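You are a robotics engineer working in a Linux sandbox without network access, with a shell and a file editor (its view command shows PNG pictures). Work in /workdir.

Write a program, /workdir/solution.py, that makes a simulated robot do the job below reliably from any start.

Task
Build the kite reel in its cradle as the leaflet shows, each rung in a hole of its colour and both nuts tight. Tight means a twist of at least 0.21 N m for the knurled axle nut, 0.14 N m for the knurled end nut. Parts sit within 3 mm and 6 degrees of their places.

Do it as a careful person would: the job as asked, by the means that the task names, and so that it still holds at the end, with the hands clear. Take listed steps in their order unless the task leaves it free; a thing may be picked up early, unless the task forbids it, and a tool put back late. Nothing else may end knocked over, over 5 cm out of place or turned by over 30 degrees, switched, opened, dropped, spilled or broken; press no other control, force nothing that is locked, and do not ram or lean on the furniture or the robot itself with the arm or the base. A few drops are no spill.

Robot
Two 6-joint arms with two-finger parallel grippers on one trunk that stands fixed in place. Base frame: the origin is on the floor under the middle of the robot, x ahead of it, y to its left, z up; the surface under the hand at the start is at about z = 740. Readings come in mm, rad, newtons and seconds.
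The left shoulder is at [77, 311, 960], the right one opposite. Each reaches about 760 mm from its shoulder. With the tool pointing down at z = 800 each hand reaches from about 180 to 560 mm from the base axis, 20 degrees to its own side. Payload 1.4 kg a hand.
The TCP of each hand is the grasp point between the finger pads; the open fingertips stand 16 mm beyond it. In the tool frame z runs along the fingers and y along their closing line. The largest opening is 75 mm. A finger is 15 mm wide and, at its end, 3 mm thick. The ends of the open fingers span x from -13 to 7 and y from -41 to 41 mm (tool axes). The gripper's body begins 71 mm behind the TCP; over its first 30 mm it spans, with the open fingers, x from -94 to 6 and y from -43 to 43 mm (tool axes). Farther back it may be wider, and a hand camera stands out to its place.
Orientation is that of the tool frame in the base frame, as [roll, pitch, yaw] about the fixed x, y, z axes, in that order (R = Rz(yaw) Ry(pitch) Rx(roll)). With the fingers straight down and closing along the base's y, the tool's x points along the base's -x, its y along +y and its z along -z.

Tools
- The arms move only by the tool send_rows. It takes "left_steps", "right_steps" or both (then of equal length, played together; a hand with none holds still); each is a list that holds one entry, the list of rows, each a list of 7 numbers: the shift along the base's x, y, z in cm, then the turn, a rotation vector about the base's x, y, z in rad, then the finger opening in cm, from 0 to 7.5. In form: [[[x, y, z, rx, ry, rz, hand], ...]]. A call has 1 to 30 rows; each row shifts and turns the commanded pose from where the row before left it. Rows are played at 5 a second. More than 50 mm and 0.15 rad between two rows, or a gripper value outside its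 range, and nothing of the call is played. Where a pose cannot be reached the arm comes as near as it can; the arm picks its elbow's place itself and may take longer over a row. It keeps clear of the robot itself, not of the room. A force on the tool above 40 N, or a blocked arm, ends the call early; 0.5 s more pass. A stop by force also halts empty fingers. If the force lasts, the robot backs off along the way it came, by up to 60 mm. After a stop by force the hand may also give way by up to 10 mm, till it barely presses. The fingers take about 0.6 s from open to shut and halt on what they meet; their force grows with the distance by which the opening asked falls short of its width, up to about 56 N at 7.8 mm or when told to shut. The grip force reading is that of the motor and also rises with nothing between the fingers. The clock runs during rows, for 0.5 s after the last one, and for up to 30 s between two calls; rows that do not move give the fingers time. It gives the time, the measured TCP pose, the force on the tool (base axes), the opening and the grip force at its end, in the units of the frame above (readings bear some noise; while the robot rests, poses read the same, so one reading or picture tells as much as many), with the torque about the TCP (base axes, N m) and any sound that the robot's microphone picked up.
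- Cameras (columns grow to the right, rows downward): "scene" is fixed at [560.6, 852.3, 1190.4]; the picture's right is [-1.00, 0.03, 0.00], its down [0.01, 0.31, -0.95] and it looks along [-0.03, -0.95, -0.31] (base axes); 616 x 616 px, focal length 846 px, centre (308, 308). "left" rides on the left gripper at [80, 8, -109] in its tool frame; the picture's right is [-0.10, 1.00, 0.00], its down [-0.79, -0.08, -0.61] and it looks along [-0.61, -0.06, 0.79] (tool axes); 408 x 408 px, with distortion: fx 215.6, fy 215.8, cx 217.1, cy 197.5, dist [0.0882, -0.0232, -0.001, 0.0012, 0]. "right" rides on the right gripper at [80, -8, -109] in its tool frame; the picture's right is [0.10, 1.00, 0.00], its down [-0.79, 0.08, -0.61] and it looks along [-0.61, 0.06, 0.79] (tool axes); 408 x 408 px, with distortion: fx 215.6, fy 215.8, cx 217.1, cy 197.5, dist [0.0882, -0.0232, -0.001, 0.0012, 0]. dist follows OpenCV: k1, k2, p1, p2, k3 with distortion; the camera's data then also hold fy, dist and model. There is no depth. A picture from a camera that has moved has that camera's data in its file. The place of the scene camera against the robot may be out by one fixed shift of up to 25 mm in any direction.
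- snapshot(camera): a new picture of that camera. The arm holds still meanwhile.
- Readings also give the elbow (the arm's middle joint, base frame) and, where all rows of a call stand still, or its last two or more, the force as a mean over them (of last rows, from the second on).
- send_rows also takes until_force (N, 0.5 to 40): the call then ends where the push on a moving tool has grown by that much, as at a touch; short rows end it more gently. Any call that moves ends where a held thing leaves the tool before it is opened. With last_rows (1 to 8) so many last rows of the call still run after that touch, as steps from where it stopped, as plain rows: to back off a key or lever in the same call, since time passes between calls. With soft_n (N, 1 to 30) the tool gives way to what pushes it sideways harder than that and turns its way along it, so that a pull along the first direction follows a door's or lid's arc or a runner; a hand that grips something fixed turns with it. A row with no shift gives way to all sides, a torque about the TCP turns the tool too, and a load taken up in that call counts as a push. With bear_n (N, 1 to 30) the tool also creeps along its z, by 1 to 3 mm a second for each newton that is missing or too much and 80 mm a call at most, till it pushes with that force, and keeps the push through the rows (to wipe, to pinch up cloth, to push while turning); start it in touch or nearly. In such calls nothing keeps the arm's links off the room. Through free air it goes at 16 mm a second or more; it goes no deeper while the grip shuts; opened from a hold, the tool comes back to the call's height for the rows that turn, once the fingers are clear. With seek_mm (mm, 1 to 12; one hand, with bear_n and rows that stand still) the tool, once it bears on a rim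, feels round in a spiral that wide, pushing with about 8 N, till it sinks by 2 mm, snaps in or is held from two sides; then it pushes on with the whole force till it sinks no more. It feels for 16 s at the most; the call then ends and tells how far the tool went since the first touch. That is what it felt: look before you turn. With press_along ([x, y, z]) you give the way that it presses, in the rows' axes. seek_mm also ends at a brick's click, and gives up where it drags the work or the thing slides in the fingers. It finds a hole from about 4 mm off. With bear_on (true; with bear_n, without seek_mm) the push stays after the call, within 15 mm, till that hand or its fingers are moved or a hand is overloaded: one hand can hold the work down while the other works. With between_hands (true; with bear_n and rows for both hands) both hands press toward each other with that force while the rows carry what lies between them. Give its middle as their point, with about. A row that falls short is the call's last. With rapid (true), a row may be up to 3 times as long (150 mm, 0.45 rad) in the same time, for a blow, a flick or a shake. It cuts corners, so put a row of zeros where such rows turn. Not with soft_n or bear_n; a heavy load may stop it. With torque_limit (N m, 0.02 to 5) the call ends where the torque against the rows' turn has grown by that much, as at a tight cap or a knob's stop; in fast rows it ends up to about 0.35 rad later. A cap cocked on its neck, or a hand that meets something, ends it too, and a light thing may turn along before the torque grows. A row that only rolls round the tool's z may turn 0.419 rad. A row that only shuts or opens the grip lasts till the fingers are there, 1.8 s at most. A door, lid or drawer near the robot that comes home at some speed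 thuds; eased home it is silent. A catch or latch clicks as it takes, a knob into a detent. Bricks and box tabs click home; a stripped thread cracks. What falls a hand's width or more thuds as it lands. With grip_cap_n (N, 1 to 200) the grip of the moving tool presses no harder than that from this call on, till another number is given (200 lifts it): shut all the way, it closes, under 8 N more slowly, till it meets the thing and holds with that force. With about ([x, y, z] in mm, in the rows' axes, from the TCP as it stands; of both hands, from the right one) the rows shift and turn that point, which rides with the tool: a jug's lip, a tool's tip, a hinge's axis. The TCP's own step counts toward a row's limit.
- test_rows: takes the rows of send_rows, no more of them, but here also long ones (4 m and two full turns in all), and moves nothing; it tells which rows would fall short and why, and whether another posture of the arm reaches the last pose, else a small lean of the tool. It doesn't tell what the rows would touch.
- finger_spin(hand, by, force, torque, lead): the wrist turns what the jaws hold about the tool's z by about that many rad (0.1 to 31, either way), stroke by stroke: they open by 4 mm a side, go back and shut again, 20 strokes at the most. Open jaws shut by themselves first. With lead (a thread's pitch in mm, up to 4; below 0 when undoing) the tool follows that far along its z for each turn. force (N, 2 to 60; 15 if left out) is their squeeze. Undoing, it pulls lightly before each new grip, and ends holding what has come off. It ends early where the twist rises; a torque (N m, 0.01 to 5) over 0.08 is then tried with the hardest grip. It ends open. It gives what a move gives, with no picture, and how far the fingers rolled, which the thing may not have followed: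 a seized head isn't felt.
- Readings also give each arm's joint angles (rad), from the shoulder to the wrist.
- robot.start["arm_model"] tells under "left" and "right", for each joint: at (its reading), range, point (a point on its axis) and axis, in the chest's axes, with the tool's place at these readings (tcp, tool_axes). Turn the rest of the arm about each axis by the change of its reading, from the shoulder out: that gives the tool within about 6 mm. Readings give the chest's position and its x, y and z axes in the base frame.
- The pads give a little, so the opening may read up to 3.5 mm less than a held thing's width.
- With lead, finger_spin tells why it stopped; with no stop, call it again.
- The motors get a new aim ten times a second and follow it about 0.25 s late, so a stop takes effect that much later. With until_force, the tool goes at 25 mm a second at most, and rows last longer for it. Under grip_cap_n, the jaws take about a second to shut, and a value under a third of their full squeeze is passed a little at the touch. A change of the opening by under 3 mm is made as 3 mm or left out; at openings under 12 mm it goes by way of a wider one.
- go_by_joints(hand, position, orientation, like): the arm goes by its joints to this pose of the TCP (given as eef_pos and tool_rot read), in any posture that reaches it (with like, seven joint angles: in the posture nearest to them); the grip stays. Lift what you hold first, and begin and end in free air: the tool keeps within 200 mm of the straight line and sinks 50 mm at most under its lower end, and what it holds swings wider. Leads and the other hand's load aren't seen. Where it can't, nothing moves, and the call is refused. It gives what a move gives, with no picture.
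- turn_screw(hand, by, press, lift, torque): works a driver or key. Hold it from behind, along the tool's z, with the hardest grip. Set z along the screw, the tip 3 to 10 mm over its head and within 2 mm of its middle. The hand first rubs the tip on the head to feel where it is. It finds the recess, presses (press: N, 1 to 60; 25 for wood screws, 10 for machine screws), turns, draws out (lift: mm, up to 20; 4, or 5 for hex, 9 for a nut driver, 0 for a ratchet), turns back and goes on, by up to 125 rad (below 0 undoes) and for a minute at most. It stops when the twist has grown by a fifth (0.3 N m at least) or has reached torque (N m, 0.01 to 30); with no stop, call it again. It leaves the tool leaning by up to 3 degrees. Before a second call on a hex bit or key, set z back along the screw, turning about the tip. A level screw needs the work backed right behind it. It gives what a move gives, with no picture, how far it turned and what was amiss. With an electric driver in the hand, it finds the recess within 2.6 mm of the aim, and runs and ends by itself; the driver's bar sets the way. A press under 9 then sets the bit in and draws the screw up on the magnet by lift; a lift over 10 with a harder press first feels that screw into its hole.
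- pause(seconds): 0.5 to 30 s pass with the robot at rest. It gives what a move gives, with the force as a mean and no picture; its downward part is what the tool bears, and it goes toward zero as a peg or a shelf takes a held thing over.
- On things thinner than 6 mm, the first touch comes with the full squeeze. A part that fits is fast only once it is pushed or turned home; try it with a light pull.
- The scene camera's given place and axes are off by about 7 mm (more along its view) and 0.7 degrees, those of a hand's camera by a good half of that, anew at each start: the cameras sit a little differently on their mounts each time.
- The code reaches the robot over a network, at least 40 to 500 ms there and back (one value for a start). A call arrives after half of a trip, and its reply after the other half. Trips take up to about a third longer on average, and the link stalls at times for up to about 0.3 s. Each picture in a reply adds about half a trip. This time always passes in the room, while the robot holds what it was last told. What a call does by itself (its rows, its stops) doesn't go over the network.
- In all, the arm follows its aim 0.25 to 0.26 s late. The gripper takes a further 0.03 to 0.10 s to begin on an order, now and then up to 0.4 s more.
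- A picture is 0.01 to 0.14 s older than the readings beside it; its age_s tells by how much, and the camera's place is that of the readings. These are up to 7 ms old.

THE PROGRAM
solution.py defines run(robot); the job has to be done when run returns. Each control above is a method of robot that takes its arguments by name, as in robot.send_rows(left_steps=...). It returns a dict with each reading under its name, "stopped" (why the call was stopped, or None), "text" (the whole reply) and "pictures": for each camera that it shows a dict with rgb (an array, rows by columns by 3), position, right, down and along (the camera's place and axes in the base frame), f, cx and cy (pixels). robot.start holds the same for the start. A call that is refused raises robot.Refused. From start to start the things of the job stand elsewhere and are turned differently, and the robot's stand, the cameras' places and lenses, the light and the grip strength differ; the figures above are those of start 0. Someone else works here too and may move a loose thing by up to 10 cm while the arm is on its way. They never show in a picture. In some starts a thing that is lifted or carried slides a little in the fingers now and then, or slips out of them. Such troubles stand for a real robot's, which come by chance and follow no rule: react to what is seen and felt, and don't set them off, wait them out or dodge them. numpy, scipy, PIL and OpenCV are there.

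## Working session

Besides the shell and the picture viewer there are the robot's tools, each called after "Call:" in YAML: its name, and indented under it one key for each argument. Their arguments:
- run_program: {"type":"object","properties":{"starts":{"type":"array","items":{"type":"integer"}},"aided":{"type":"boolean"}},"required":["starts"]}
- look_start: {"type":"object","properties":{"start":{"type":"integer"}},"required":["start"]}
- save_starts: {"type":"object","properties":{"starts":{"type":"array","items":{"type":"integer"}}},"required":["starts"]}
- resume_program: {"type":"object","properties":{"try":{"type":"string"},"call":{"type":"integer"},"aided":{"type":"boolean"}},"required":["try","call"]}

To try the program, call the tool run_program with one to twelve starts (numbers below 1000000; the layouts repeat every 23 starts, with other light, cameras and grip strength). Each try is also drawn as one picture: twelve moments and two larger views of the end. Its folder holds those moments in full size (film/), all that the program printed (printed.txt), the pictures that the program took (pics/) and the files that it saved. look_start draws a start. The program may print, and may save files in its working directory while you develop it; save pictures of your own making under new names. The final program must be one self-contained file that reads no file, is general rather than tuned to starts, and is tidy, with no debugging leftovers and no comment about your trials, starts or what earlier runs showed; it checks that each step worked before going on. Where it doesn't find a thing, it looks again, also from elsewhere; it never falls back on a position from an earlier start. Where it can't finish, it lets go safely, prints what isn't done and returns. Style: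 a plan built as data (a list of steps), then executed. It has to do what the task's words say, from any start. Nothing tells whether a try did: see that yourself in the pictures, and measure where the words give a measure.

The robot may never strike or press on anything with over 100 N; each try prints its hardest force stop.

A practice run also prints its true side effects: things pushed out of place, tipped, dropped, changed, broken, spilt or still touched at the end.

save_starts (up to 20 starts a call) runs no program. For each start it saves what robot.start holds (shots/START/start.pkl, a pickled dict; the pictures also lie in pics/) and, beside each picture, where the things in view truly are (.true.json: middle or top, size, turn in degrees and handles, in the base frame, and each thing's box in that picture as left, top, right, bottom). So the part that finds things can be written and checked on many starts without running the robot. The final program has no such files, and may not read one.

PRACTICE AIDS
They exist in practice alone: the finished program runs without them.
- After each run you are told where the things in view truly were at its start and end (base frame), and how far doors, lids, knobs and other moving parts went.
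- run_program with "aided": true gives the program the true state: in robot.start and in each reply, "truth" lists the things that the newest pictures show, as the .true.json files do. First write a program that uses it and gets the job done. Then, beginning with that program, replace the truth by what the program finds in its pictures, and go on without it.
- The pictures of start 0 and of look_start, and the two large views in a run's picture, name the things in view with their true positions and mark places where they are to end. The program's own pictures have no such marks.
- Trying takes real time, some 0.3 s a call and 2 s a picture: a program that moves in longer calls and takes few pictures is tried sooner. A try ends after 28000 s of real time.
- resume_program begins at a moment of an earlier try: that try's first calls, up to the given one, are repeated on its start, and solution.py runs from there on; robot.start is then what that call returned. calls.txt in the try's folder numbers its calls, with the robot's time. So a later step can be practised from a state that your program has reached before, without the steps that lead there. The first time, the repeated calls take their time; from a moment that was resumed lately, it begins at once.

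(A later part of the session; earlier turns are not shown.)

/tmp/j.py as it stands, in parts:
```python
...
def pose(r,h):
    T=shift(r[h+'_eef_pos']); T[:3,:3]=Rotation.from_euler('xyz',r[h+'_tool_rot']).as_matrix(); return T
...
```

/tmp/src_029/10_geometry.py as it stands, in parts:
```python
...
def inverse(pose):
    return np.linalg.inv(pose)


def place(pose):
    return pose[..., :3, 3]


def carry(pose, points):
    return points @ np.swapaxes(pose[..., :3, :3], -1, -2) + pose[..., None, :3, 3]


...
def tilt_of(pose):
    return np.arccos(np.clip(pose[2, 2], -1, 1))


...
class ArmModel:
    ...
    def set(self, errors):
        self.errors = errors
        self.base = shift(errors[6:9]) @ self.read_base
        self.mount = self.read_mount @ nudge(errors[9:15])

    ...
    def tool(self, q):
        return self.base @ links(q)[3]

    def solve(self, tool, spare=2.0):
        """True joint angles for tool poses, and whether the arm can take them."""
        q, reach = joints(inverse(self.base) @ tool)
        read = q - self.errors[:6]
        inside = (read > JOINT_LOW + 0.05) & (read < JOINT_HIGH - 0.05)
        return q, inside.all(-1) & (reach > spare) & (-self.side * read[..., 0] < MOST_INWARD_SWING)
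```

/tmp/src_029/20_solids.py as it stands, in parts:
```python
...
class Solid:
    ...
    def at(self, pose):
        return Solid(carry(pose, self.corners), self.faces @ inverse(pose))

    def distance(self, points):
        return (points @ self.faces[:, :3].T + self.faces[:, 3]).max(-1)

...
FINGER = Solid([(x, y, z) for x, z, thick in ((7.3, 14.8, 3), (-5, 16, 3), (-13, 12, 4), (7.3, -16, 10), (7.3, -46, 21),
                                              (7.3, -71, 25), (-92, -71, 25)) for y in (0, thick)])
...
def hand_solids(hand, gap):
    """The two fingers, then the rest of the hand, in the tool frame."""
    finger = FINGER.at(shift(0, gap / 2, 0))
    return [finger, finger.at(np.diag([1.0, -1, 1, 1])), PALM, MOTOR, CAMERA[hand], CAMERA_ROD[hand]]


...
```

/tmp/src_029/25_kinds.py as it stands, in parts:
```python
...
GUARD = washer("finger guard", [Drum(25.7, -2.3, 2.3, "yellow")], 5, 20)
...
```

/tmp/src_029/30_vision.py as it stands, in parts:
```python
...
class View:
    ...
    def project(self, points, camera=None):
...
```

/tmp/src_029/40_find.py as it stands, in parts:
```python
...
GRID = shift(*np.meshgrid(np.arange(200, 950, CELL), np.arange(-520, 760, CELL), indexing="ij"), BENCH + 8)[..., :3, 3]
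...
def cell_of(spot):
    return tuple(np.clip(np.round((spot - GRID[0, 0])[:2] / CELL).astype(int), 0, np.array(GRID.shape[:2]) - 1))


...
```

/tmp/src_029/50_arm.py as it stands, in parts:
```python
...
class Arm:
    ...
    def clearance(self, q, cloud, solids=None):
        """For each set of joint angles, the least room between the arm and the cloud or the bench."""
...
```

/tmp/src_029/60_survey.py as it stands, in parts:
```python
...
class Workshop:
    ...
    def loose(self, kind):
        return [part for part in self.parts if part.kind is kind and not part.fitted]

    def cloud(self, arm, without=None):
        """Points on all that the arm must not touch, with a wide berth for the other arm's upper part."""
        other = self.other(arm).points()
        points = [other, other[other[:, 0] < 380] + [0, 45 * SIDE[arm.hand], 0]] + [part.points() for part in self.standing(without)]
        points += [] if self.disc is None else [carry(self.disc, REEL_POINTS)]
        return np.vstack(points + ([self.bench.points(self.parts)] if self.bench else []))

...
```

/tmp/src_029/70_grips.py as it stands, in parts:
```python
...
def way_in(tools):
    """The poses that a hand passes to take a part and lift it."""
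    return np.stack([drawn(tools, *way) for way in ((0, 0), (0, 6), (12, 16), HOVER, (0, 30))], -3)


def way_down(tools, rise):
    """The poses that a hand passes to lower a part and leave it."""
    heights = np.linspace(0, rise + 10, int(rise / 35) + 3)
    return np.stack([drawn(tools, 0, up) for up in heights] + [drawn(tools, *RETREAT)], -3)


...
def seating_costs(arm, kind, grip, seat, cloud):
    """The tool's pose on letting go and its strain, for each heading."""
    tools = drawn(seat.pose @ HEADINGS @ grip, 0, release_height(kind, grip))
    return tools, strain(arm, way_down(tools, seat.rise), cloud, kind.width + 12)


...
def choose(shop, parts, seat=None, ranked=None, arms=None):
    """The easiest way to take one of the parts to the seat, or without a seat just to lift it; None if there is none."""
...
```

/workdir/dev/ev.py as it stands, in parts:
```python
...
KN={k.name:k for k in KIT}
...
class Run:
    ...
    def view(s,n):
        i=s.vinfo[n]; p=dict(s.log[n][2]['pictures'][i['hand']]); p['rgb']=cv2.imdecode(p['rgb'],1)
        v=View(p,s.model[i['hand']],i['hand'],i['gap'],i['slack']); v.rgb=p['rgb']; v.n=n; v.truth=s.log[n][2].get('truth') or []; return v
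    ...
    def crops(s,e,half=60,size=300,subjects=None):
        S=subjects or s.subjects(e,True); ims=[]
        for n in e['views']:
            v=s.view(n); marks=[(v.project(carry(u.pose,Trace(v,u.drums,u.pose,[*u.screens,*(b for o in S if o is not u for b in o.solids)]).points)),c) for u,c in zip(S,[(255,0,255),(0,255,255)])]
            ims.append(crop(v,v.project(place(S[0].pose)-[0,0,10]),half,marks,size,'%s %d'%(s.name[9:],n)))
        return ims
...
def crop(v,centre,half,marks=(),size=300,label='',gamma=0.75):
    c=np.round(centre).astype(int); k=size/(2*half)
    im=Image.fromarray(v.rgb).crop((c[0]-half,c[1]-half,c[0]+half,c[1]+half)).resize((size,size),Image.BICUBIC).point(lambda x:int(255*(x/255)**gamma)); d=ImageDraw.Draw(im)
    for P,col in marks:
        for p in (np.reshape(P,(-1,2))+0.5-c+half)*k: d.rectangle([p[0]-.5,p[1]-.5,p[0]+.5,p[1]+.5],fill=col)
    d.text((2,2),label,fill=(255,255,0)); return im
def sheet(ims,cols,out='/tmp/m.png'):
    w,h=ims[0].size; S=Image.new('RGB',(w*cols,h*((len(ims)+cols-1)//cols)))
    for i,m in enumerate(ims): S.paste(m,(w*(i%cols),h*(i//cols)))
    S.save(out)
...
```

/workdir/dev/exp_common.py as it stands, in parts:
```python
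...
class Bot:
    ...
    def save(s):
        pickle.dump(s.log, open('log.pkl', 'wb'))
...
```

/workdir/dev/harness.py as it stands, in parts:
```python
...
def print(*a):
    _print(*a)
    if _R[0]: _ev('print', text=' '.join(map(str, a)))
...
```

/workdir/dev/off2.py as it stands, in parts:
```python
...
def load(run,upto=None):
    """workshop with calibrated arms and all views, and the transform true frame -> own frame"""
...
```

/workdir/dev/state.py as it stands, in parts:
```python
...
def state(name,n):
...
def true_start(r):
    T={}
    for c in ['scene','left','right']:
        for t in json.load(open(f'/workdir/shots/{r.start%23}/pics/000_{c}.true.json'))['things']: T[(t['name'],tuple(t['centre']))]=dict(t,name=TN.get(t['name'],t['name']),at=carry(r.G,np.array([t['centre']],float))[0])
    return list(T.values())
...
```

View /workdir/runs/029_start118/film.png

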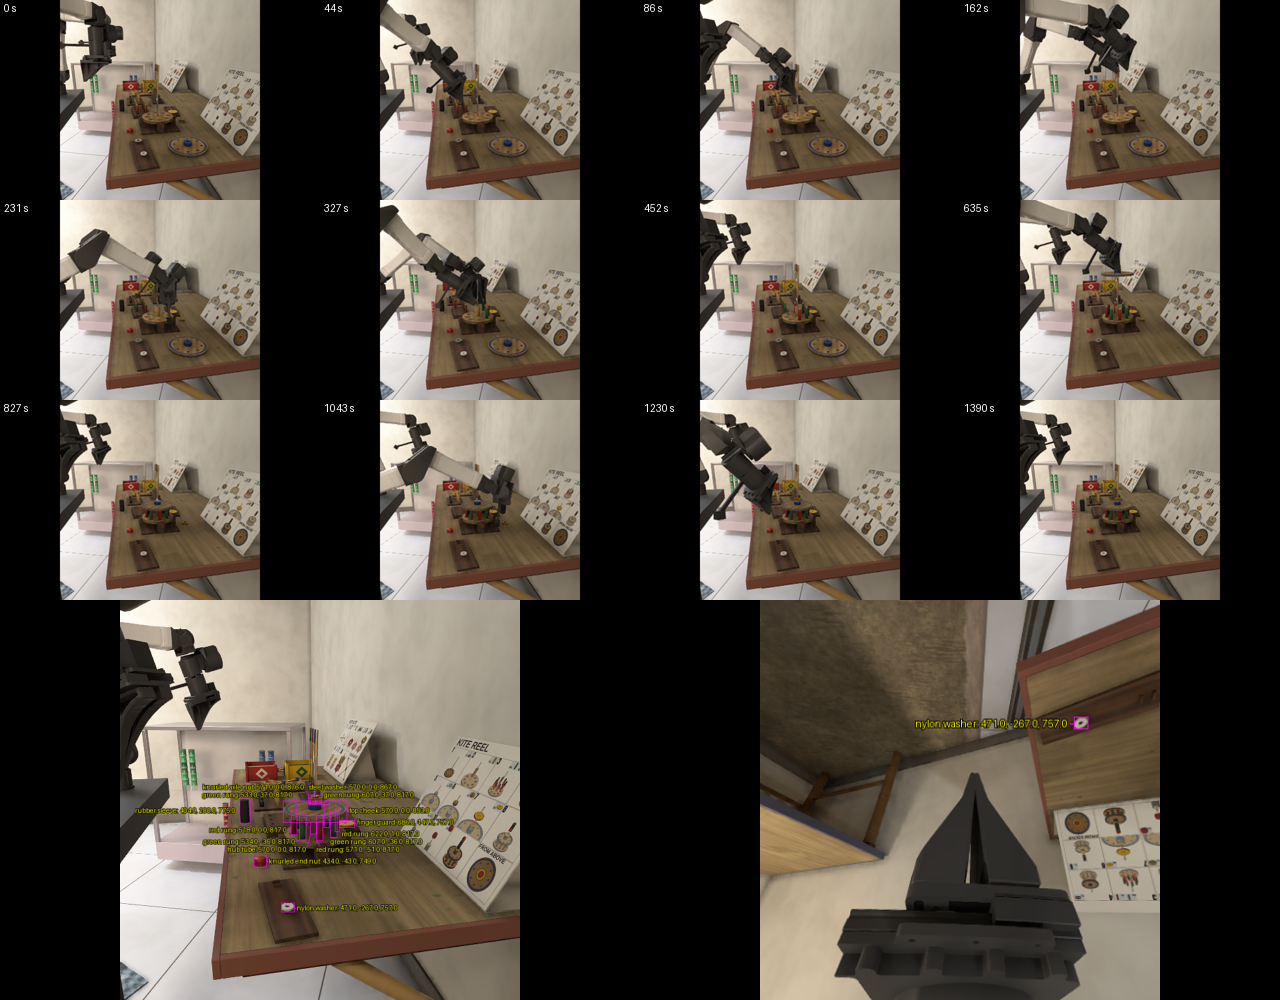

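```bash
cd /workdir; cat > /tmp/a6.py <<'EOF'
import sys; exec(open('/workdir/dev/state.py').read())
r=Run('029_start118'); ims=[]
for e in r.ev:
    if e['what']=='fit' and e['n']>425 and e['subjects'][0]['name']=='axle nut':
        for n in e['views'][:2]:
            v=r.view(n); p=place(e['subjects'][0]['pose'])
            if not any(i[0]==n for i in ims): ims.append((n,crop(v,v.project(p),int(216*38/norm(place(v.camera)-p)),size=200,label='%s %d'%(e['fn'],n))))
sheet([i[1] for i in ims],6)
for e in r.ev:
    if e['n']>425 and e['what'] in('stock',): print(e['n'],[(n,place(p).round(1),np.degrees(tilt_of(p)).round()) for n,p,f in e['parts'] if n=='axle nut'])
    if e['n']>425 and e['what'] in('found',): print(e['n'],[(n,place(p).round(1),np.degrees(tilt_of(p)).round()) for n,p in e['parts']])
    if e['n']>425 and e['what'] in('take',): print(e['n'],e['name'],place(e['pose']),e['cost'],np.degrees(np.arccos(-e['grip'][2,2])),r.model[e['hand']].solve(e['pose']@e['grip'])[0].round(2).tolist())
print(r.log[438][2].get('text'))
print(r.log[438][1])
EOF
python /tmp/a6.py
```

```text
473 [('axle nut', array([700.4,  41.7, 747. ]), np.float64(0.0))]
482 axle nut [705.2  42.6 748. ] 17.286690654604605 54.99999999999999 [-0.3, 1.61, 0.0, 0.39, 0.39, 0.3]
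518 [('axle nut', array([699.6,   1.5, 747. ]), np.float64(0.0))]
528 rubber sleeve [391.3 284.3 778. ] 0.7546338013696393 53.000000000000014 [1.05, 1.11, 0.8, 0.06, -0.04, -0.02]
568 [('axle nut', array([699.1,   1.7, 747. ]), np.float64(0.0))]
579 rubber sleeve [393.3 283.3 779. ] 0.7431960729092268 53.000000000000014 [1.05, 1.1, 0.81, 0.06, -0.01, 0.01]
593 [('axle nut', array([706.8, -65.6, 747. ]), np.float64(0.0))]
611 [('rubber sleeve', array([393.3, 285. , 775. ]), np.float64(0.0))]
619 axle nut [706.3 -65.2 743.9] 3.855294648750208 52.0 [0.31, 1.37, 0.48, 0.15, -0.18, -0.15]
741 []
clock: 748.7
left_eef_pos: [703.6, 36.7, 785.5]
left_tool_rot: [3.124, 0.974, 2.304]
left_force: [-0.3, 1.3, 0.4]
left_moment: [0.02, -0.04, 0.0]
left_finger_gap: 29.0
left_finger_force: 24.3
left_joint angles: [0.309, 1.555, 0.0, 0.267, 0.408, 1.157, -0.316]
left_elbow: [330.0, 213.1, 964.1]
left hand out of reach, approached as far as the arm can: row 5 (row 5: the arm is stretched; short by 7.0 mm and 0.0 rad)
right_eef_pos: [271.1, -408.5, 1029.9]
right_tool_rot: [-3.096, 0.311, 2.773]
right_force: [0.2, -0.4, -0.9]
right_moment: [-0.01, 0.01, -0.03]
right_finger_gap: 39.5
right_finger_force: 0.0
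right_joint angles: [-0.445, -0.234, 0.0, 1.824, 1.239, 1.593, -0.073]
right_elbow: [23.0, -282.3, 1217.1]
left joints allow a turn about the tool's z of: [1.745, 0.0]
chest position: [-0.1, 0.1, 960.0]
chest axes: [[1.0, 0.0, 0.0], [0.0, 1.0, 0.0], [0.0, 0.0, 1.0]]
{'left_steps': [[[-0.0028873013067482133, 0.001011150156906382, 0.6346626478758367, 8.088928520452179e-05, 0.00017985483201536366, -2.0597001774546448e-05, 0.0], [3.508500732323228e-05, -1.1206252179363218e-05, 0.6402150533115446, -8.952153607893713e-07, -2.8027780378131134e-06, 1.4431763959233437e-17, 0.0], [-0.0004030303232980259, 0.00012872904361529435, 0.6402271889380359, -9.297160937503942e-07, -2.9107943888644112e-06, -2.6670350624562995e-17, 0.0], [-0.0007854099125097491, 0.00025086218341243696, 0.6402288079669688, -9.44297934080342e-07, -2.956447830016467e-06, -3.107892847986512e-17, 0.0], [-0.0011809588035362139, 0.00037720163606991264, 0.6402204289895735, -9.420873507671425e-07, -2.9495268425962723e-06, 1.2552231819014353e-17, 0.0]]]}
```

View /tmp/m.png

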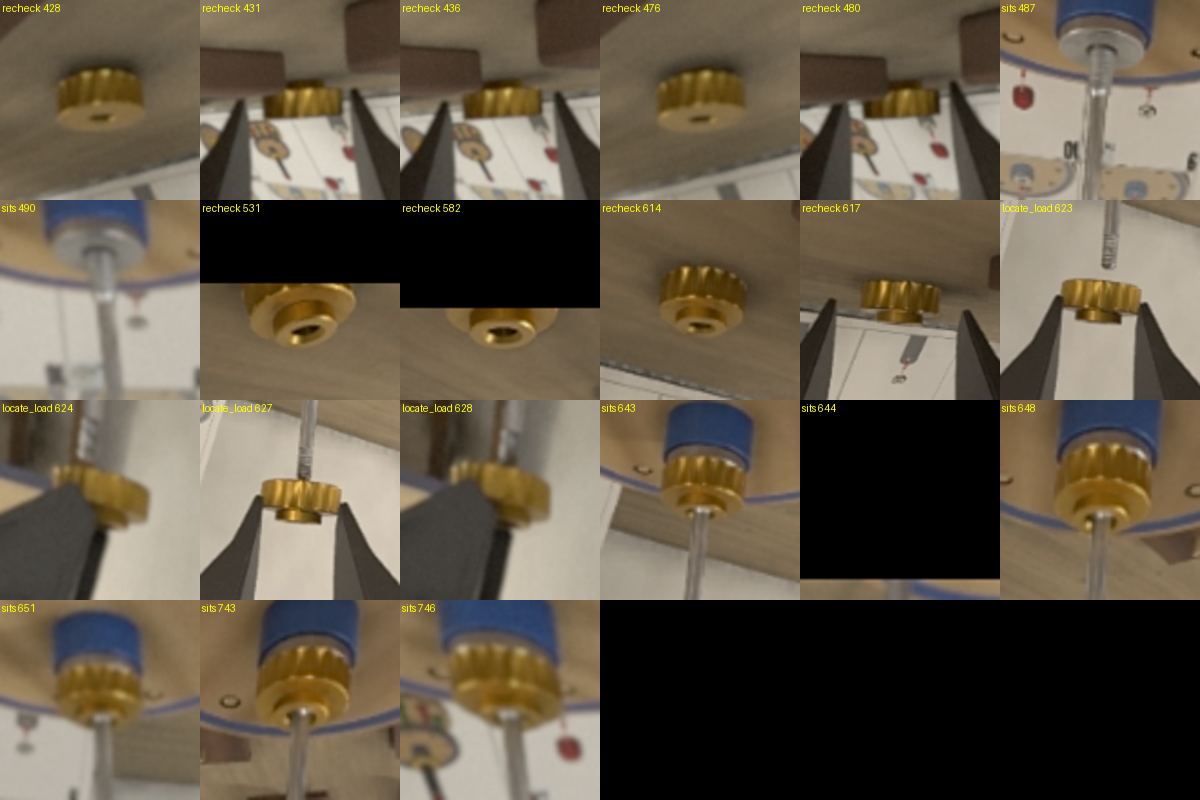

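```bash
cd /workdir; cat > /tmp/a7.py <<'EOF'
import sys; exec(open('/workdir/dev/state.py').read())
np.set_printoptions(precision=2)
r,shop,step=state('029_start134',111)
seat=step.seat(shop.disc); c=choose(shop,shop.loose(step.kind),seat)
print(c.arm.hand,place(c.part.pose),c.cost,c.opening,c.arm.model.errors[:6],c.arm.model.errors[6:9])
q,ok=c.arm.model.solve(way_in(c.part.pose@c.grip)); print(q-c.arm.model.errors[:6],ok)
for n in range(112,116): print(n,r.log[n][0],[r.log[n][2].get(k) for k in('left_eef_pos','left_joint angles')])
for e in r.ev:
    if e['what']=='fit' and e['n']==114: print(place(e['subjects'][0]['before']),place(e['subjects'][0]['pose']))
r,shop,step=state('029_start133',656)
a=[a for a in shop.arms if a.load][0]; seat=step.seat(shop.disc)
print(inverse(a.grasp),[e['grip'] for e in r.ev if e['what']=='take' and e['n']>650][0])
print(seating_costs(a,a.load.kind,inverse(a.grasp),seat,shop.cloud(a))[1].min())
g=[e['grip'] for e in r.ev if e['what']=='take' and e['n']>650][0]
co=seating_costs(a,a.load.kind,g,seat,shop.cloud(a))[1]; print(co.min(),np.isfinite(co).sum())
for gg in (g,inverse(a.grasp)):
    tools=seating_costs(a,a.load.kind,gg,seat,shop.cloud(a))[0]; q,ok=a.model.solve(way_down(tools,seat.rise)); print(ok.all(1).sum(), q[ok[:,0]][:,:,:].reshape(-1,6)[:8], a.clearance(q[ok.all(1)].reshape(-1,6),shop.cloud(a),hand_solids(a.hand,38)))
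EOF
python /tmp/a7.py
```

```text
left [445.97 202.7  781.5 ] 5.916526654614555 31.5 [-0.   -0.01 -0.    0.02  0.01 -0.04] [10.26 -6.07  2.28]
[[-0.3   0.65  2.51 -1.48 -0.17 -0.02]
 [-0.3   0.61  2.52 -1.45 -0.17 -0.02]
 [-0.31  0.51  2.57 -1.41 -0.18 -0.02]
 [-0.32  0.32  2.64 -1.29 -0.19 -0.03]
 [-0.3   0.45  2.53 -1.31 -0.17 -0.02]] [ True  True  True  True  True]
112 send_rows [[268.1, 404.8, 1033.2], [-0.45, -0.248, 0.0, 1.822, 1.253, 1.581, -0.047]]
113 send_rows [[408.4, 215.2, 841.5], [0.323, 0.321, 0.0, 2.882, -1.293, 1.759, 0.031]]
114 snapshot [None, None]
115 send_rows [[436.1, 209.4, 809.0], [0.311, 0.588, 0.0, 2.759, -1.449, 1.752, 0.026]]
[445.97 202.7  781.5 ] [444.28 200.45 781.61]
[[-0.8   0.17  0.58 -3.24]
 [ 0.14  0.99 -0.1   0.55]
 [-0.58 -0.   -0.81 10.49]
 [ 0.    0.    0.    1.  ]] [[-0.61  0.17  0.78 -6.89]
 [ 0.11  0.98 -0.14  1.22]
 [-0.79  0.   -0.62  9.36]
 [ 0.    0.    0.    1.  ]]
inf
0.5479443570520095 19
19 [[0.51 0.89 0.46 0.91 0.69 0.7 ]
 [0.51 0.9  0.4  0.95 0.69 0.7 ]
 [0.51 0.92 0.33 1.   0.69 0.7 ]
 [0.58 0.82 0.41 1.08 0.73 0.78]
 [0.5  0.8  0.62 0.77 0.63 0.61]
 [0.5  0.81 0.58 0.81 0.63 0.61]
 [0.5  0.82 0.53 0.84 0.63 0.61]
 [0.57 0.7  0.63 0.91 0.67 0.67]] [ 9.09 14.4  15.   30.    8.84 14.12 15.02 30.    9.27 14.61 15.07 30.    9.84 15.06 15.06 30.    9.98 15.02 15.02 30.    9.4  14.76 15.   30.    8.83 14.1  15.02 30.    8.96 14.25 15.06 30.    9.53 14.91 15.07 30.
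 10.11 15.02 15.02 30.    9.71 15.   15.   30.    9.14 14.46 15.01 30.    8.89 14.16 15.05 30.    9.23 14.56 15.08 30.    9.8  15.03 15.03 30.   10.02 15.   15.   30.    9.45 14.81 15.01 30.    8.87 14.15 15.04 30.
  8.92 14.2  15.09 30.  ]
0 [] []
```

```bash
cd /workdir; cat > /tmp/a8.py <<'EOF'
import sys; exec(open('/workdir/dev/state.py').read())
r=Run('029_start133'); ims=[]
for e in r.ev:
    if e['what']=='fit' and 617<e['n']<700 and e['subjects'][0]['name']=='end nut':
        u=e['subjects'][0]; print(e['n'],place(u['before']),np.degrees(tilt_of(u['before'])).round(),place(u['pose']),np.degrees(tilt_of(u['pose'])).round())
        ims+=r.crops(e,45,240)[:1]
    if 617<e['n']<700 and e['what'] in('stock',): print(e['n'],[(n,place(p).round(1),np.degrees(tilt_of(p)).round()) for n,p,f in e['parts'] if n=='end nut'])
sheet(ims,5)
EOF
python /tmp/a8.py
```

```text
620 [ 537.1 -241.7  749.5] 0.0 [ 537.1 -241.7  749.5] 0.0
648 [('end nut', array([ 576. , -309.5,  749.7]), np.float64(19.0))]
651 [ 576.  -309.5  749.7] 19.0 [ 576.5 -310.1  747.6] 7.0
654 [ 576.5 -310.1  747.6] 7.0 [ 577.6 -310.2  747.2] 2.0
690 [('end nut', array([ 577.7, -310. ,  749.5]), np.float64(0.0))]
693 [ 577.7 -310.   749.5] 0.0 [ 576.4 -309.8  748. ] 0.0
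697 [ 576.4 -309.8  748. ] 0.0 [ 576.2 -310.9  748.5] 0.0
```

View /tmp/m.png

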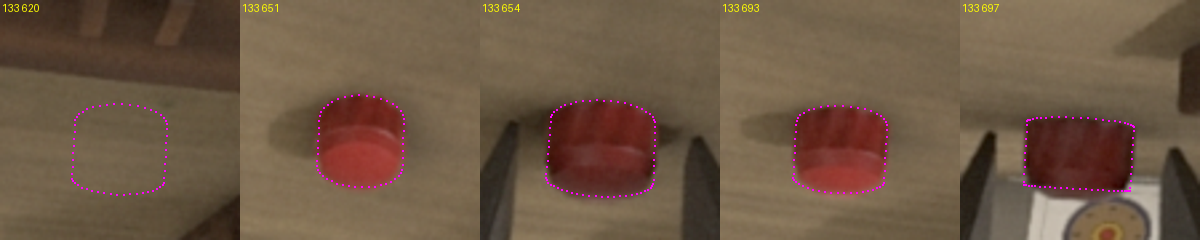

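```bash
cd /workdir; cat > /tmp/a9.py <<'EOF'
import sys; exec(open('/workdir/dev/state.py').read())
for d in sorted(glob.glob('/workdir/runs/02[0-9]*/ev.pkl')):
    name=d.split('/')[-2]
    try: ev=pickle.load(open(d,'rb'))
    except Exception: continue
    last=None; seen=set()
    for e in ev:
        if e['what']=='take':
            last=e
            if e['name']=='axle nut' and 'grip' in e:
                g=inverse(e['grasp']); b=7-carry(e['grip'],FINGER.corners)[:,2].min(); b2=7-carry(g,FINGER.corners)[:,2].min()
                print('   ',name,'nut bite %.1f real %.1f lead %.1f gap %.1f'%(b,b2,-g[0,3] if 0 else norm(g[:2,3]),e['gap'])) if b<9 or b2<8 else 0
        if e['what']=='raise' and 'slipped' in e['text'] and e['n'] not in seen:
            seen.add(e['n']); g=inverse(last['grasp']); k=KN[last['name']]
            print(name,e['n'],e['fn'],last['name'],'calls since take',e['n']-last['n'],'bite %.1f'%(k.height/2-carry(g,FINGER.corners)[:,2].min()),'gap %.1f'%last['gap'])
print(len(glob.glob('/workdir/runs/02[0-9]*/ev.pkl')))
EOF
python /tmp/a9.py
```

```text
    027_start75 nut bite 7.5 real 8.5 lead 2.8 gap 29.1
028_start106 295 insert green rung calls since take 2 bite 28.1 gap 12.5
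028_start93 440 insert axle nut calls since take 2 bite 11.2 gap 29.2
    028_start94 nut bite 10.0 real 7.9 lead 5.5 gap 29.2
    028_start98 nut bite 10.0 real 7.4 lead 5.1 gap 28.5
    028_start99 nut bite 10.0 real 7.7 lead 5.4 gap 29.0
    029_start118 nut bite 10.0 real 4.4 lead 4.1 gap 29.2
029_start118 484 insert axle nut calls since take 2 bite 4.4 gap 29.2
    029_start118 nut bite 10.0 real 6.3 lead 7.6 gap 28.0
49
```

```bash
cd /workdir; cat > /tmp/a10.py <<'EOF'
import sys; exec(open('/workdir/dev/state.py').read())
r=Run('029_start118')
for n in list(range(426,445))+list(range(474,485)):
    k,kw,rep=r.log[n]
    if 'left_eef_pos' in rep and 'left_steps' in kw:
        rows=np.array(kw['left_steps'][0]); print(n,len(rows),(rows[:,:3].sum(0)*10).round(1),place(r.tool(n,'left')),np.array(rep['left_force']),np.round(rep['left_joint angles'],2).tolist(),rep['left_finger_gap'])
    for e in r.ev:
        if e['n']==n and e['what']=='fit': u=e['subjects'][0]; print('   fit',place(u['before']),place(u['pose']))
        if e['n']==n and e['what']=='take': print('   want',place(e['pose']@e['grip']))
# how far from the wanted pose did all takes end
import collections; D=collections.defaultdict(list)
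for d in sorted(glob.glob('/workdir/runs/029*/ev.pkl')):
    for e in pickle.load(open(d,'rb')):
        if e['what']=='take':
            off=place(inverse(e['grasp']))-place(e['grip']); D[e['name']].append((round(norm(off[:2]),1),round(off[2],1)))
for k,v in D.items(): v=np.array(v); print(k,'xy',np.sort(v[:,0])[-4:],'z',np.sort(v[:,1])[[0,1,len(v)//2,-3,-2,-1]])
EOF
python /tmp/a10.py
```

```text
426 1 [0. 0. 0.] [ 259.9  402.9 1026.5] [1.1 0.1 1.1] [-0.44, -0.24, 0.0, 1.84, 1.23, 1.58, 0.01] 39.0
427 27 [ 412.  -347.1 -213.9] [677.1  64.9 811.3] [-2.   0.6  0.9] [0.29, 1.22, 0.0, 0.82, 0.2, 1.14, -0.32] 39.0
   fit [698.1  42.7 747. ] [699.5  42.  747.1]
429 5 [ 16.8 -19.1 -44.5] [693.5  45.9 763.8] [-3.9  2.5  0.3] [0.31, 1.51, 0.0, 0.44, 0.29, 1.15, -0.32] 39.0
430 2 [ 1.6  2.2 -5.4] [695.3  48.2 758.9] [-3.6  0.3  1.4] [0.31, 1.54, 0.0, 0.39, 0.3, 1.15, -0.31] 39.0
   fit [699.5  42.  747.1] [701.8  41.9 747.4]
432 1 [ 1.8 -0.   7.6] [695.8  48.3 765. ] [ 0.8  0.3 -1.3] [0.31, 1.58, 0.0, 0.28, 0.38, 1.15, -0.31] 39.0
433 3 [ 1.  -0.1 -6.5] [697.2  48.  761.8] [1.  0.  0.2] [0.31, 1.58, 0.0, 0.29, 0.36, 1.15, -0.31] 39.0
434 2 [-0.3  0.2 -3.4] [695.6  48.4 756.6] [-0.6 -0.3 -0.4] [0.31, 1.57, 0.0, 0.34, 0.33, 1.15, -0.31] 39.0
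435 2 [ 1.2 -0.2  1.9] [697.7  48.1 760.1] [-0.1 -0.7  0.2] [0.31, 1.59, 0.0, 0.29, 0.35, 1.16, -0.31] 39.0
   fit [701.8  41.9 747.4] [703.1  42.  746. ]
437 1 [0. 0. 0.] [697.1  48.2 759. ] [-0.8  0.8  1.5] [0.31, 1.6, 0.0, 0.26, 0.37, 1.16, -0.32] 29.0
438 5 [-0.1  0.  32. ] [697.4  47.7 780.9] [-0.3  1.3  0.4] [0.31, 1.56, 0.0, 0.27, 0.41, 1.16, -0.32] 29.0
439 5 [-0.6 -0.7 -0.8] [696.5  48.5 780.9] [-2.   0.2  0.3] [0.31, 1.45, 0.0, 0.49, 0.28, 1.19, -0.28] 29.0
440 2 [  0.2  -1.4 -11. ] [695.1  46.8 771.2] [-0.3 -0.3  0.5] [0.32, 1.47, 0.0, 0.49, 0.26, 1.19, -0.28] 29.0
441 2 [ 2.4  2.3 -1.3] [697.8  49.1 769.8] [-5.   1.7  1.6] [0.31, 1.48, 0.0, 0.47, 0.26, 1.19, -0.28] 29.0
442 2 [-0.4 -0.  -9.9] [697.4  48.6 758.8] [-4.5  1.2  1.1] [0.31, 1.51, 0.0, 0.46, 0.25, 1.19, -0.27] 29.0
443 1 [0. 0. 0.] [697.6  49.  759. ] [-0.1 -0.5  0.9] [0.31, 1.51, 0.0, 0.45, 0.25, 1.19, -0.27] 41.0
444 6 [-31.4  32.5  38.5] [665.6  80.7 799.3] [ 4.8 -1.7 -1.9] [0.28, 1.14, 0.0, 1.04, 0.04, 1.16, -0.3] 41.0
474 1 [0. 0. 0.] [ 261.8  399.4 1028.7] [-0.7  0.2  0.3] [-0.42, -0.24, 0.0, 1.83, 1.24, 1.59, 0.03] 39.0
475 28 [ 411.4 -345.5 -215.8] [676.4  63.9 810.1] [ 4.2 -1.3 -0.1] [0.3, 1.2, 0.0, 0.88, 0.14, 1.18, -0.29] 39.0
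   fit [700.4  41.7 747. ] [704.4  42.1 747.1]
477 5 [ 22.1 -18.2 -43.1] [698.1  46.8 763.8] [-0.1  0.1 -0.1] [0.32, 1.58, 0.0, 0.29, 0.36, 1.19, -0.27] 39.0
478 2 [ 0.9 -0.8 -5.3] [697.2  46.5 756. ] [-0.1 -0.1 -0.4] [0.32, 1.61, 0.0, 0.25, 0.37, 1.19, -0.27] 39.0
479 2 [2.6 1.6 2.5] [699.7  48.  758. ] [-0.6  0.1 -1.1] [0.31, 1.62, 0.0, 0.24, 0.36, 1.19, -0.28] 39.0
   fit [704.4  42.1 747.1] [705.2  42.6 748. ]
481 1 [0. 0. 0.] [703.3  47.1 764.8] [-0.1  0.8  0.7] [0.31, 1.6, 0.0, 0.26, 0.34, 1.19, -0.28] 29.2
482 5 [-0.  0. 32.] [701.   47.5 790.3] [-1.1  1.2 -1.9] [0.31, 1.5, 0.0, 0.35, 0.36, 1.19, -0.28] 29.2
   want [700.2  47.5 759.5]
483 23 [-142.8  -39.2  223.5] [681.9  83.3 894.3] [ 1.7 -0.8 -1. ] [0.27, 1.09, 0.0, 0.75, 0.37, 1.18, -0.29] 0.0
484 1 [0. 0. 0.] [683.4  83.  895.6] [ 1.2 -0.5  0.2] [0.27, 1.1, 0.0, 0.74, 0.38, 1.18, -0.29] 40.7
hub tube xy [1.  1.  1.  1.6] z [-5.1 -2.3  1.9  3.6  4.   4. ]
red rung xy [1.9 2.8 2.8 5.9] z [-4.3 -3.2 -0.6  1.8  2.3  3.1]
green rung xy [1.6 1.7 1.9 2.3] z [-4.7 -4.2  0.   2.8  2.8  3.4]
top cheek xy [1.5 1.5 1.9 2. ] z [-0.3  1.3  2.4  4.2  4.4  5.3]
steel washer xy [1.3 1.4 1.4 2.5] z [-1.7 -1.2  0.4  0.7  1.7  2.3]
axle nut xy [1.8 1.9 2.  2.9] z [-1.5 -1.5  0.6  1.   3.7  5.4]
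finger guard xy [0.5 0.5 0.6 0.8] z [-0.4  0.   2.1  2.2  3.2  5.1]
rubber sleeve xy [0.6 0.7 1.  1.7] z [-3.4 -2.1  1.9  3.4  4.3  4.8]
nylon washer xy [1.7 2.1 2.1 2.3] z [-2.7 -2.3  0.7  1.1  1.3  1.7]
end nut xy [1.3 1.4 1.7 3.7] z [-2.1 -1.5  0.7  1.9  2.   3.5]
```

```bash
cd /workdir; cat > /tmp/a11.py <<'EOF'
import sys; exec(open('/workdir/dev/state.py').read())
for d in sorted(glob.glob('/workdir/runs/029*/ev.pkl')):
    r=Run(d.split('/')[-2])
    for i,e in enumerate(r.ev):
        if e['what']=='take' and e['name'] in sys.argv[1].split(','):
            h=e['hand']; k=KN[e['name']]; n=e['n']
            tip=lambda m: carry(r.tool(m,h),FINGER.corners)[:,2].min()
            fits=[x for x in r.ev[:i] if x['what']=='fit' and x['n']>e['n0']]
            L=next((x for x in r.ev[i:] if x['what']=='fit' and x['fn']=='locate_load'),None)
            s=''
            if L: 
                last=[x for x in r.ev[i:] if x['what']=='fit' and x['n']==L['n']][0]; u=last['subjects'][0]
                g=inverse(u['pose'])@r.tool(L['views'][0],h); s='in hand bite %.1f'%(k.height/2-carry(g,FINGER.corners)[:,2].min())
            print(r.name[9:],e['name'][:6],'plan bite %.1f'%(k.height/2-carry(e['grip'],FINGER.corners)[:,2].min()),'z0 %.1f'%fits[0]['subjects'][0]['before'][2,3],'fits',[round(float(x['subjects'][0]['pose'][2,3]),1) for x in fits],'tip',[round(float(tip(m)),1) for m in range(n-4,n)],'bend %.2f'%r.model[h].solve(r.tool(n-1,h))[0][2],s)
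EOF
python /tmp/a11.py 'finger guard'; python /tmp/a11.py 'steel washer,nylon washer';  python /tmp/a11.py 'axle nut,top cheek'
```

```text
106 finger plan bite 5.5 z0 757.5 fits [754.6, 753.7, 752.2] tip [750.0, 749.1, 749.1, 749.5] bend 0.45 in hand bite 4.9
119 finger plan bite 8.0 z0 757.5 fits [755.0, 754.1] tip [760.6, 751.6, 751.6, 750.4] bend 0.91 in hand bite 6.2
120 finger plan bite 8.0 z0 757.5 fits [754.9, 754.4] tip [760.2, 752.2, 752.2, 751.0] bend 1.03 in hand bite 4.3
123 finger plan bite 8.0 z0 757.5 fits [756.6, 756.5] tip [760.3, 750.9, 750.9, 750.5] bend 0.77 in hand bite 8.1
124 finger plan bite 8.0 z0 757.5 fits [757.0, 756.8] tip [760.6, 752.2, 752.2, 751.6] bend 0.95 in hand bite 6.7
127 finger plan bite 8.0 z0 757.5 fits [755.6, 754.4] tip [754.0, 751.3, 751.3, 751.1] bend 1.08 in hand bite 5.4
128 finger plan bite 8.0 z0 757.5 fits [756.7, 756.1] tip [761.3, 751.2, 751.2, 750.6] bend 1.12 in hand bite 6.9
130 finger plan bite 8.0 z0 757.5 fits [755.6, 754.3] tip [759.7, 751.2, 751.2, 751.9] bend 0.58 in hand bite 8.3
131 finger plan bite 8.0 z0 757.5 fits [757.1, 756.6] tip [759.4, 753.3, 753.3, 753.1] bend 1.32 in hand bite 6.5
133 finger plan bite 5.5 z0 757.5 fits [754.9, 752.8, 748.2] tip [750.3, 749.8, 749.8, 750.3] bend 0.95 in hand bite 1.5
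106 steel  plan bite 8.0 z0 757.0 fits [757.7, 757.0, 757.0] tip [757.6, 751.5, 751.5, 751.4] bend 2.05 in hand bite 6.4
106 nylon  plan bite 8.0 z0 757.0 fits [757.5, 756.5] tip [758.3, 751.4, 751.4, 751.1] bend 2.12 in hand bite 8.2
118 steel  plan bite 8.0 z0 757.0 fits [757.2, 756.9] tip [751.4, 750.4, 750.4, 750.3] bend 2.21 in hand bite 8.0
119 steel  plan bite 8.0 z0 757.0 fits [758.8, 758.4] tip [751.6, 750.4, 750.4, 750.6] bend 1.56 in hand bite 9.9
119 nylon  plan bite 8.0 z0 757.0 fits [759.6, 760.2, 760.1] tip [752.1, 751.8, 751.8, 751.2] bend 1.06 in hand bite 10.5
120 steel  plan bite 8.0 z0 757.0 fits [758.0, 757.6, 757.3] tip [752.6, 750.0, 750.0, 749.9] bend 2.40 in hand bite 9.3
120 nylon  plan bite 8.0 z0 757.0 fits [757.9, 757.3, 757.6] tip [758.9, 750.2, 750.2, 750.8] bend 2.47 in hand bite 8.3
123 steel  plan bite 8.0 z0 757.0 fits [758.3, 757.4] tip [757.8, 751.7, 751.7, 751.8] bend 1.62 in hand bite 7.8
123 nylon  plan bite 8.0 z0 757.0 fits [759.6, 759.9, 759.8] tip [753.4, 751.0, 751.0, 751.4] bend 1.13 in hand bite 11.1
124 steel  plan bite 8.0 z0 757.0 fits [756.5, 755.0] tip [758.5, 750.8, 750.8, 750.7] bend 2.13 in hand bite 6.2
124 nylon  plan bite 8.0 z0 757.0 fits [756.5, 755.1] tip [759.2, 750.4, 750.4, 750.1] bend 2.21 in hand bite 6.8
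127 steel  plan bite 8.0 z0 757.0 fits [757.5, 757.4, 756.7] tip [751.7, 750.5, 750.5, 749.8] bend 2.25 in hand bite 8.9
127 nylon  plan bite 8.0 z0 757.0 fits [757.1, 756.5] tip [750.8, 751.4, 751.4, 751.0] bend 2.23 in hand bite 6.5
128 steel  plan bite 8.0 z0 757.0 fits [756.4, 754.3] tip [759.1, 750.8, 750.8, 750.7] bend 2.02 in hand bite 5.9
128 nylon  plan bite 8.0 z0 757.0 fits [756.4, 755.7] tip [757.6, 751.2, 751.2, 751.3] bend 2.18 in hand bite 6.0
130 steel  plan bite 8.0 z0 757.0 fits [757.2, 756.4, 756.1] tip [753.8, 750.0, 750.0, 750.2] bend 1.98 in hand bite 8.1
130 nylon  plan bite 8.0 z0 757.0 fits [757.6, 756.0] tip [758.9, 750.7, 750.7, 751.2] bend 2.23 in hand bite 7.4
131 steel  plan bite 8.0 z0 757.0 fits [758.1, 758.1, 757.7] tip [756.7, 752.6, 752.6, 752.3] bend 1.21 in hand bite 7.7
131 nylon  plan bite 8.0 z0 757.0 fits [757.2, 756.7] tip [758.9, 751.2, 751.2, 751.5] bend 1.99 in hand bite 7.1
133 steel  plan bite 8.0 z0 757.0 fits [757.4, 757.7, 757.9] tip [752.3, 750.5, 750.5, 750.6] bend 2.19 in hand bite 8.8
133 nylon  plan bite 8.0 z0 757.0 fits [758.0, 757.2] tip [750.2, 750.4, 750.4, 750.9] bend 2.28 in hand bite 8.9
106 top ch plan bite 9.0 z0 751.5 fits [749.7, 748.6] tip [762.4, 752.5, 752.5, 752.8] bend 1.01 in hand bite 8.1
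106 axle n plan bite 10.0 z0 747.0 fits [746.4, 747.0] tip [745.2, 743.6, 743.6, 743.7] bend 0.85 in hand bite 7.3
118 top ch plan bite 9.0 z0 751.5 fits [750.2, 750.0] tip [755.3, 753.0, 753.0, 752.3] bend 1.21 in hand bite 9.2
118 axle n plan bite 10.0 z0 747.0 fits [747.1, 748.0] tip [741.5, 743.5, 743.5, 750.5] bend 0.02 in hand bite -22.8
118 axle n plan bite 10.0 z0 747.0 fits [744.9, 743.9] tip [752.0, 744.9, 744.9, 744.6] bend 0.49 in hand bite 7.3
119 top ch plan bite 9.0 z0 751.5 fits [749.4, 749.0] tip [754.8, 754.1, 754.1, 754.3] bend 1.28 in hand bite 6.5
119 axle n plan bite 10.0 z0 747.0 fits [745.3, 745.9] tip [744.3, 743.9, 743.9, 743.4] bend 0.55 in hand bite 9.9
120 top ch plan bite 9.0 z0 751.5 fits [751.0, 750.6, 750.5] tip [759.8, 754.9, 754.9, 754.9] bend 1.45 in hand bite 6.9
120 axle n plan bite 10.0 z0 747.0 fits [747.3, 746.2, 746.2] tip [744.6, 744.4, 744.4, 744.2] bend 2.01 in hand bite 9.1
123 top ch plan bite 9.0 z0 751.5 fits [748.8, 747.9] tip [761.9, 753.8, 753.8, 754.9] bend 1.25 in hand bite 4.3
123 axle n plan bite 10.0 z0 747.0 fits [747.8, 746.4, 746.4] tip [751.2, 744.1, 744.1, 744.3] bend 1.97 in hand bite 9.2
124 top ch plan bite 9.0 z0 751.5 fits [748.1, 747.6] tip [761.0, 754.3, 754.3, 754.4] bend 1.43 in hand bite 4.5
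124 axle n plan bite 10.0 z0 747.0 fits [747.2, 745.3, 745.2] tip [744.9, 743.8, 743.8, 743.0] bend 2.61 in hand bite 10.0
127 top ch plan bite 9.0 z0 751.5 fits [748.1, 747.6] tip [755.5, 753.9, 753.9, 753.0] bend 1.25 in hand bite 5.6
127 axle n plan bite 10.0 z0 747.0 fits [748.0, 747.5] tip [745.2, 743.6, 743.6, 743.5] bend 2.13 in hand bite 11.1
128 top ch plan bite 9.0 z0 751.5 fits [747.9, 746.7] tip [761.9, 755.1, 755.1, 754.6] bend 1.13 in hand bite 4.1
128 axle n plan bite 10.0 z0 747.0 fits [747.8, 746.5] tip [752.5, 743.9, 743.9, 744.2] bend 2.13 in hand bite 8.6
130 top ch plan bite 9.0 z0 751.5 fits [747.8, 746.7] tip [762.0, 753.4, 753.4, 751.6] bend 0.73 in hand bite 8.1
130 axle n plan bite 10.0 z0 747.0 fits [748.1, 746.4] tip [751.5, 744.4, 744.4, 744.1] bend 1.93 in hand bite 9.6
131 top ch plan bite 9.0 z0 751.5 fits [750.0, 749.5, 749.4] tip [756.0, 753.3, 753.3, 753.2] bend 1.03 in hand bite 7.3
131 axle n plan bite 10.0 z0 747.0 fits [747.9, 747.7, 747.7] tip [745.7, 743.0, 743.0, 743.1] bend 2.08 in hand bite 11.5
133 top ch plan bite 9.0 z0 751.5 fits [750.2, 749.5] tip [761.1, 755.4, 755.4, 753.6] bend 1.16 in hand bite 8.1
133 axle n plan bite 10.0 z0 747.0 fits [748.9, 748.8] tip [746.0, 744.1, 744.1, 744.5] bend 2.02 in hand bite 12.9
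```

```bash
cd /workdir; cat > /tmp/a12.py <<'EOF'
import sys; exec(open('/workdir/dev/state.py').read())
ims=[]
for nm in('029_start133','029_start106'):
    r=Run(nm); e=[e for e in r.ev if e['what']=='take' and e['name']=='finger guard'][0]
    F=[x for x in r.ev if x['what']=='fit' and e['n0']<x['n']<e['n']+8]
    for x in F[:4]: ims+=r.crops(x,75,300)[:1]; print(x['n'],place(x['subjects'][0]['pose']),np.degrees(tilt_of(x['subjects'][0]['pose'])).round(1),x['subjects'][0]['score'])
    h=e['hand']
    for n in range(e['n0']+1,e['n']+1):
        k,kw,rep=r.log[n]
        if h+'_steps' in kw: rows=np.array(kw[h+'_steps'][0]); print('  ',n,len(rows),(rows[:,:3].sum(0)*10).round(1),place(r.tool(n,h)),np.array(rep[h+'_force']),rep[h+'_finger_gap'])
sheet(ims,4)
EOF
python /tmp/a12.py
```

```text
525 [667.4  69.6 754.9] 0.1 0.8469128920091373
528 [666.6  68.8 752.8] 0.4 0.7613494378330913
533 [665.6  68.4 748.2] 0.4 0.7653848563793331
541 [612.5 -96.5 984.2] 0.9 0.5090238022384194
   523 1 [0. 0. 0.] [ 265.1  399.2 1023.4] [ 1.3  0.  -0.5] 69.4
   524 25 [ 368.5 -314.1 -193.3] [645.6  93.7 817.1] [-1.7  0.4  0.8] 69.4
   526 5 [ 17.1 -20.2 -40.1] [662.8  73.8 777.1] [-2.3  1.   1.2] 69.4
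   527 3 [-0.3  0.1 -8.9] [661.8  73.9 768.7] [1.5 0.2 7.6] 69.4
   529 1 [-0.2 -0.7  0.5] [660.8  73.8 768.5] [-2.8  1.4  0.7] 69.4
   530 3 [ 0.8 -0.6 -7.2] [661.9  74.  765.5] [-5.9  3.1 11.8] 69.4
   531 2 [ 0.3  1.2 -4.3] [662.8  75.9 764.1] [-5.8  1.9 20.7] 69.4
   532 2 [-1.4 -2.6 -2.9] [662.4  75.  763.6] [-7.5  3.8 24.2] 69.4
   534 1 [0. 0. 0.] [662.4  75.  764. ] [-7.6  5.  22.7] 50.0
   535 5 [-0.1  0.  31.8] [661.9  70.8 782.1] [ 1.3 -0.6 -1.2] 50.0
528 [763.9 158.2 754.6] 0.3 0.6860384280461435
531 [764.3 158.3 753.7] 0.2 0.6666774748251628
535 [764.6 158.2 752.2] 0.3 0.6434623219310026
543 [616.5  -0.7 983.8] 0.1 0.5461837631579838
   526 1 [0. 0. 0.] [ 269.6  400.4 1027. ] [ 0.2 -0.7 -0.1] 69.5
   527 28 [ 461.3 -251.4 -197.5] [732.7 161.8 817.5] [-2.5  0.5 -0.1] 69.5
   529 4 [ 24.9  -1.5 -40.7] [756.6 160.7 776.6] [-4.6  0.6  0.6] 69.5
   530 3 [ 0.7  0.1 -8.5] [757.3 160.9 768.7] [0.5 0.1 0.1] 69.5
   532 1 [ 0.3 -0.   0.4] [757.6 160.7 768.1] [-2.9  0.7  0.6] 69.5
   533 3 [ 0.  0. -7.] [757.8 160.6 763.7] [-4.   0.8  5. ] 69.5
   534 2 [-0.2  0.  -2.6] [757.8 161.  762.8] [ 0.  -0.3  7.9] 69.5
   536 1 [0. 0. 0.] [757.5 161.1 763.2] [ 1.3 -1.   7.7] 50.8
   537 5 [-0.2  0.  31.9] [756.7 161.1 787.3] [ 4.4 -0.9 -0.6] 50.8
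```

View /tmp/m.png

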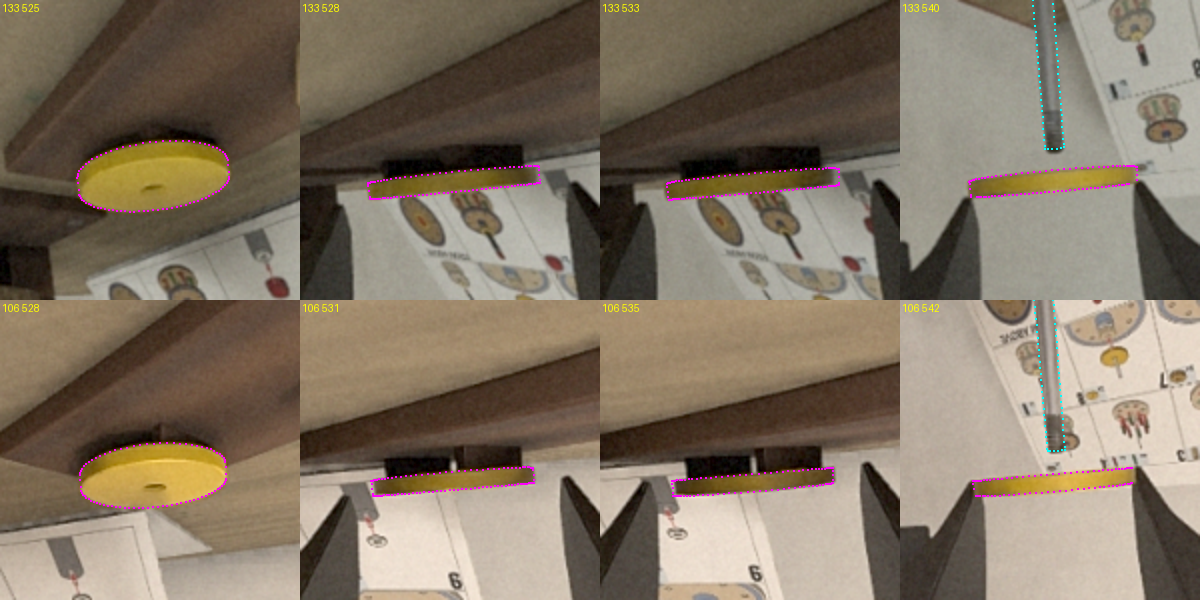

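```bash
cd /workdir; cat > /tmp/a13.py <<'EOF'
import sys; exec(open('/workdir/dev/state.py').read())
for nm,n in(('029_start133',527),('029_start106',533)):
    r,shop,step=state(nm,n-3); T=r.tool(n,'left'); arm=shop.arms[1]; part=shop.loose(GUARD)[0]; cloud=shop.cloud(arm,part)
    print(nm,'tilt',np.degrees(np.arccos(-T[2,2])).round(),'heading',np.degrees(np.arctan2(T[1,2],T[0,2])).round())
    for s,name in zip(hand_solids('left',69),'f1 f2 palm motor cam rod'.split()):
        w=s.at(T); d=w.distance(cloud); print('  ',name,'low',w.corners[w.corners[:,2].argmin()],'near',d.min().round(1),cloud[d.argmin()])
    img=np.zeros(GRID.shape[:2]+(3,),np.uint8); img[...,0]=shop.bench.ours*160; img[...,1]=shop.bench.cradle*160; img[...,2]=shop.bench.bare*90
    for s in hand_solids('left',69)[:5]:
        for c in s.at(T).corners:
            if c[2]<790: img[cell_of(c)]=255
    for t in true_start(r): img[cell_of(t['at'])]=(255,255,0)
    Image.fromarray(img[20:170,70:250]).resize((720,600),0).save('/tmp/m%d.png'%n)
sheet([Image.open('/tmp/m527.png'),Image.open('/tmp/m533.png')],2)
EOF
python /tmp/a13.py
```

```text
029_start133 tilt 60.0 heading -49.0
   f1 low [696.   91.8 754.9] near 6.1 [696.  92. 748.]
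   f2 low [641.9  44.2 755. ] near 5.6 [640.  40. 748.]
   palm low [652.2 151.5 798.8] near 24.9 [648. 136. 765.]
   motor low [632.7 157.  829.3] near 47.4 [672. 168. 765.]
   cam low [574.  205.4 742.7] near 12.3 [536. 192. 765.]
   rod low [579.8 188.2 749.8] near 17.0 [536. 188. 748.]
029_start106 tilt 60.0 heading -12.0
   f1 low [774.5 195.4 750. ] near 2.9 [776. 192. 748.]
   f2 low [759.5 125.  750. ] near 2.4 [760. 120. 748.]
   palm low [704.  217.1 794.2] near 21.4 [704. 180. 765.]
   motor low [685.1 209.9 824.8] near 43.9 [704. 224. 765.]
   cam low [608.8 213.8 738.6] near 39.6 [676. 240. 748.]
   rod low [623.7 203.5 745.6] near 40.8 [680. 232. 765.]
```

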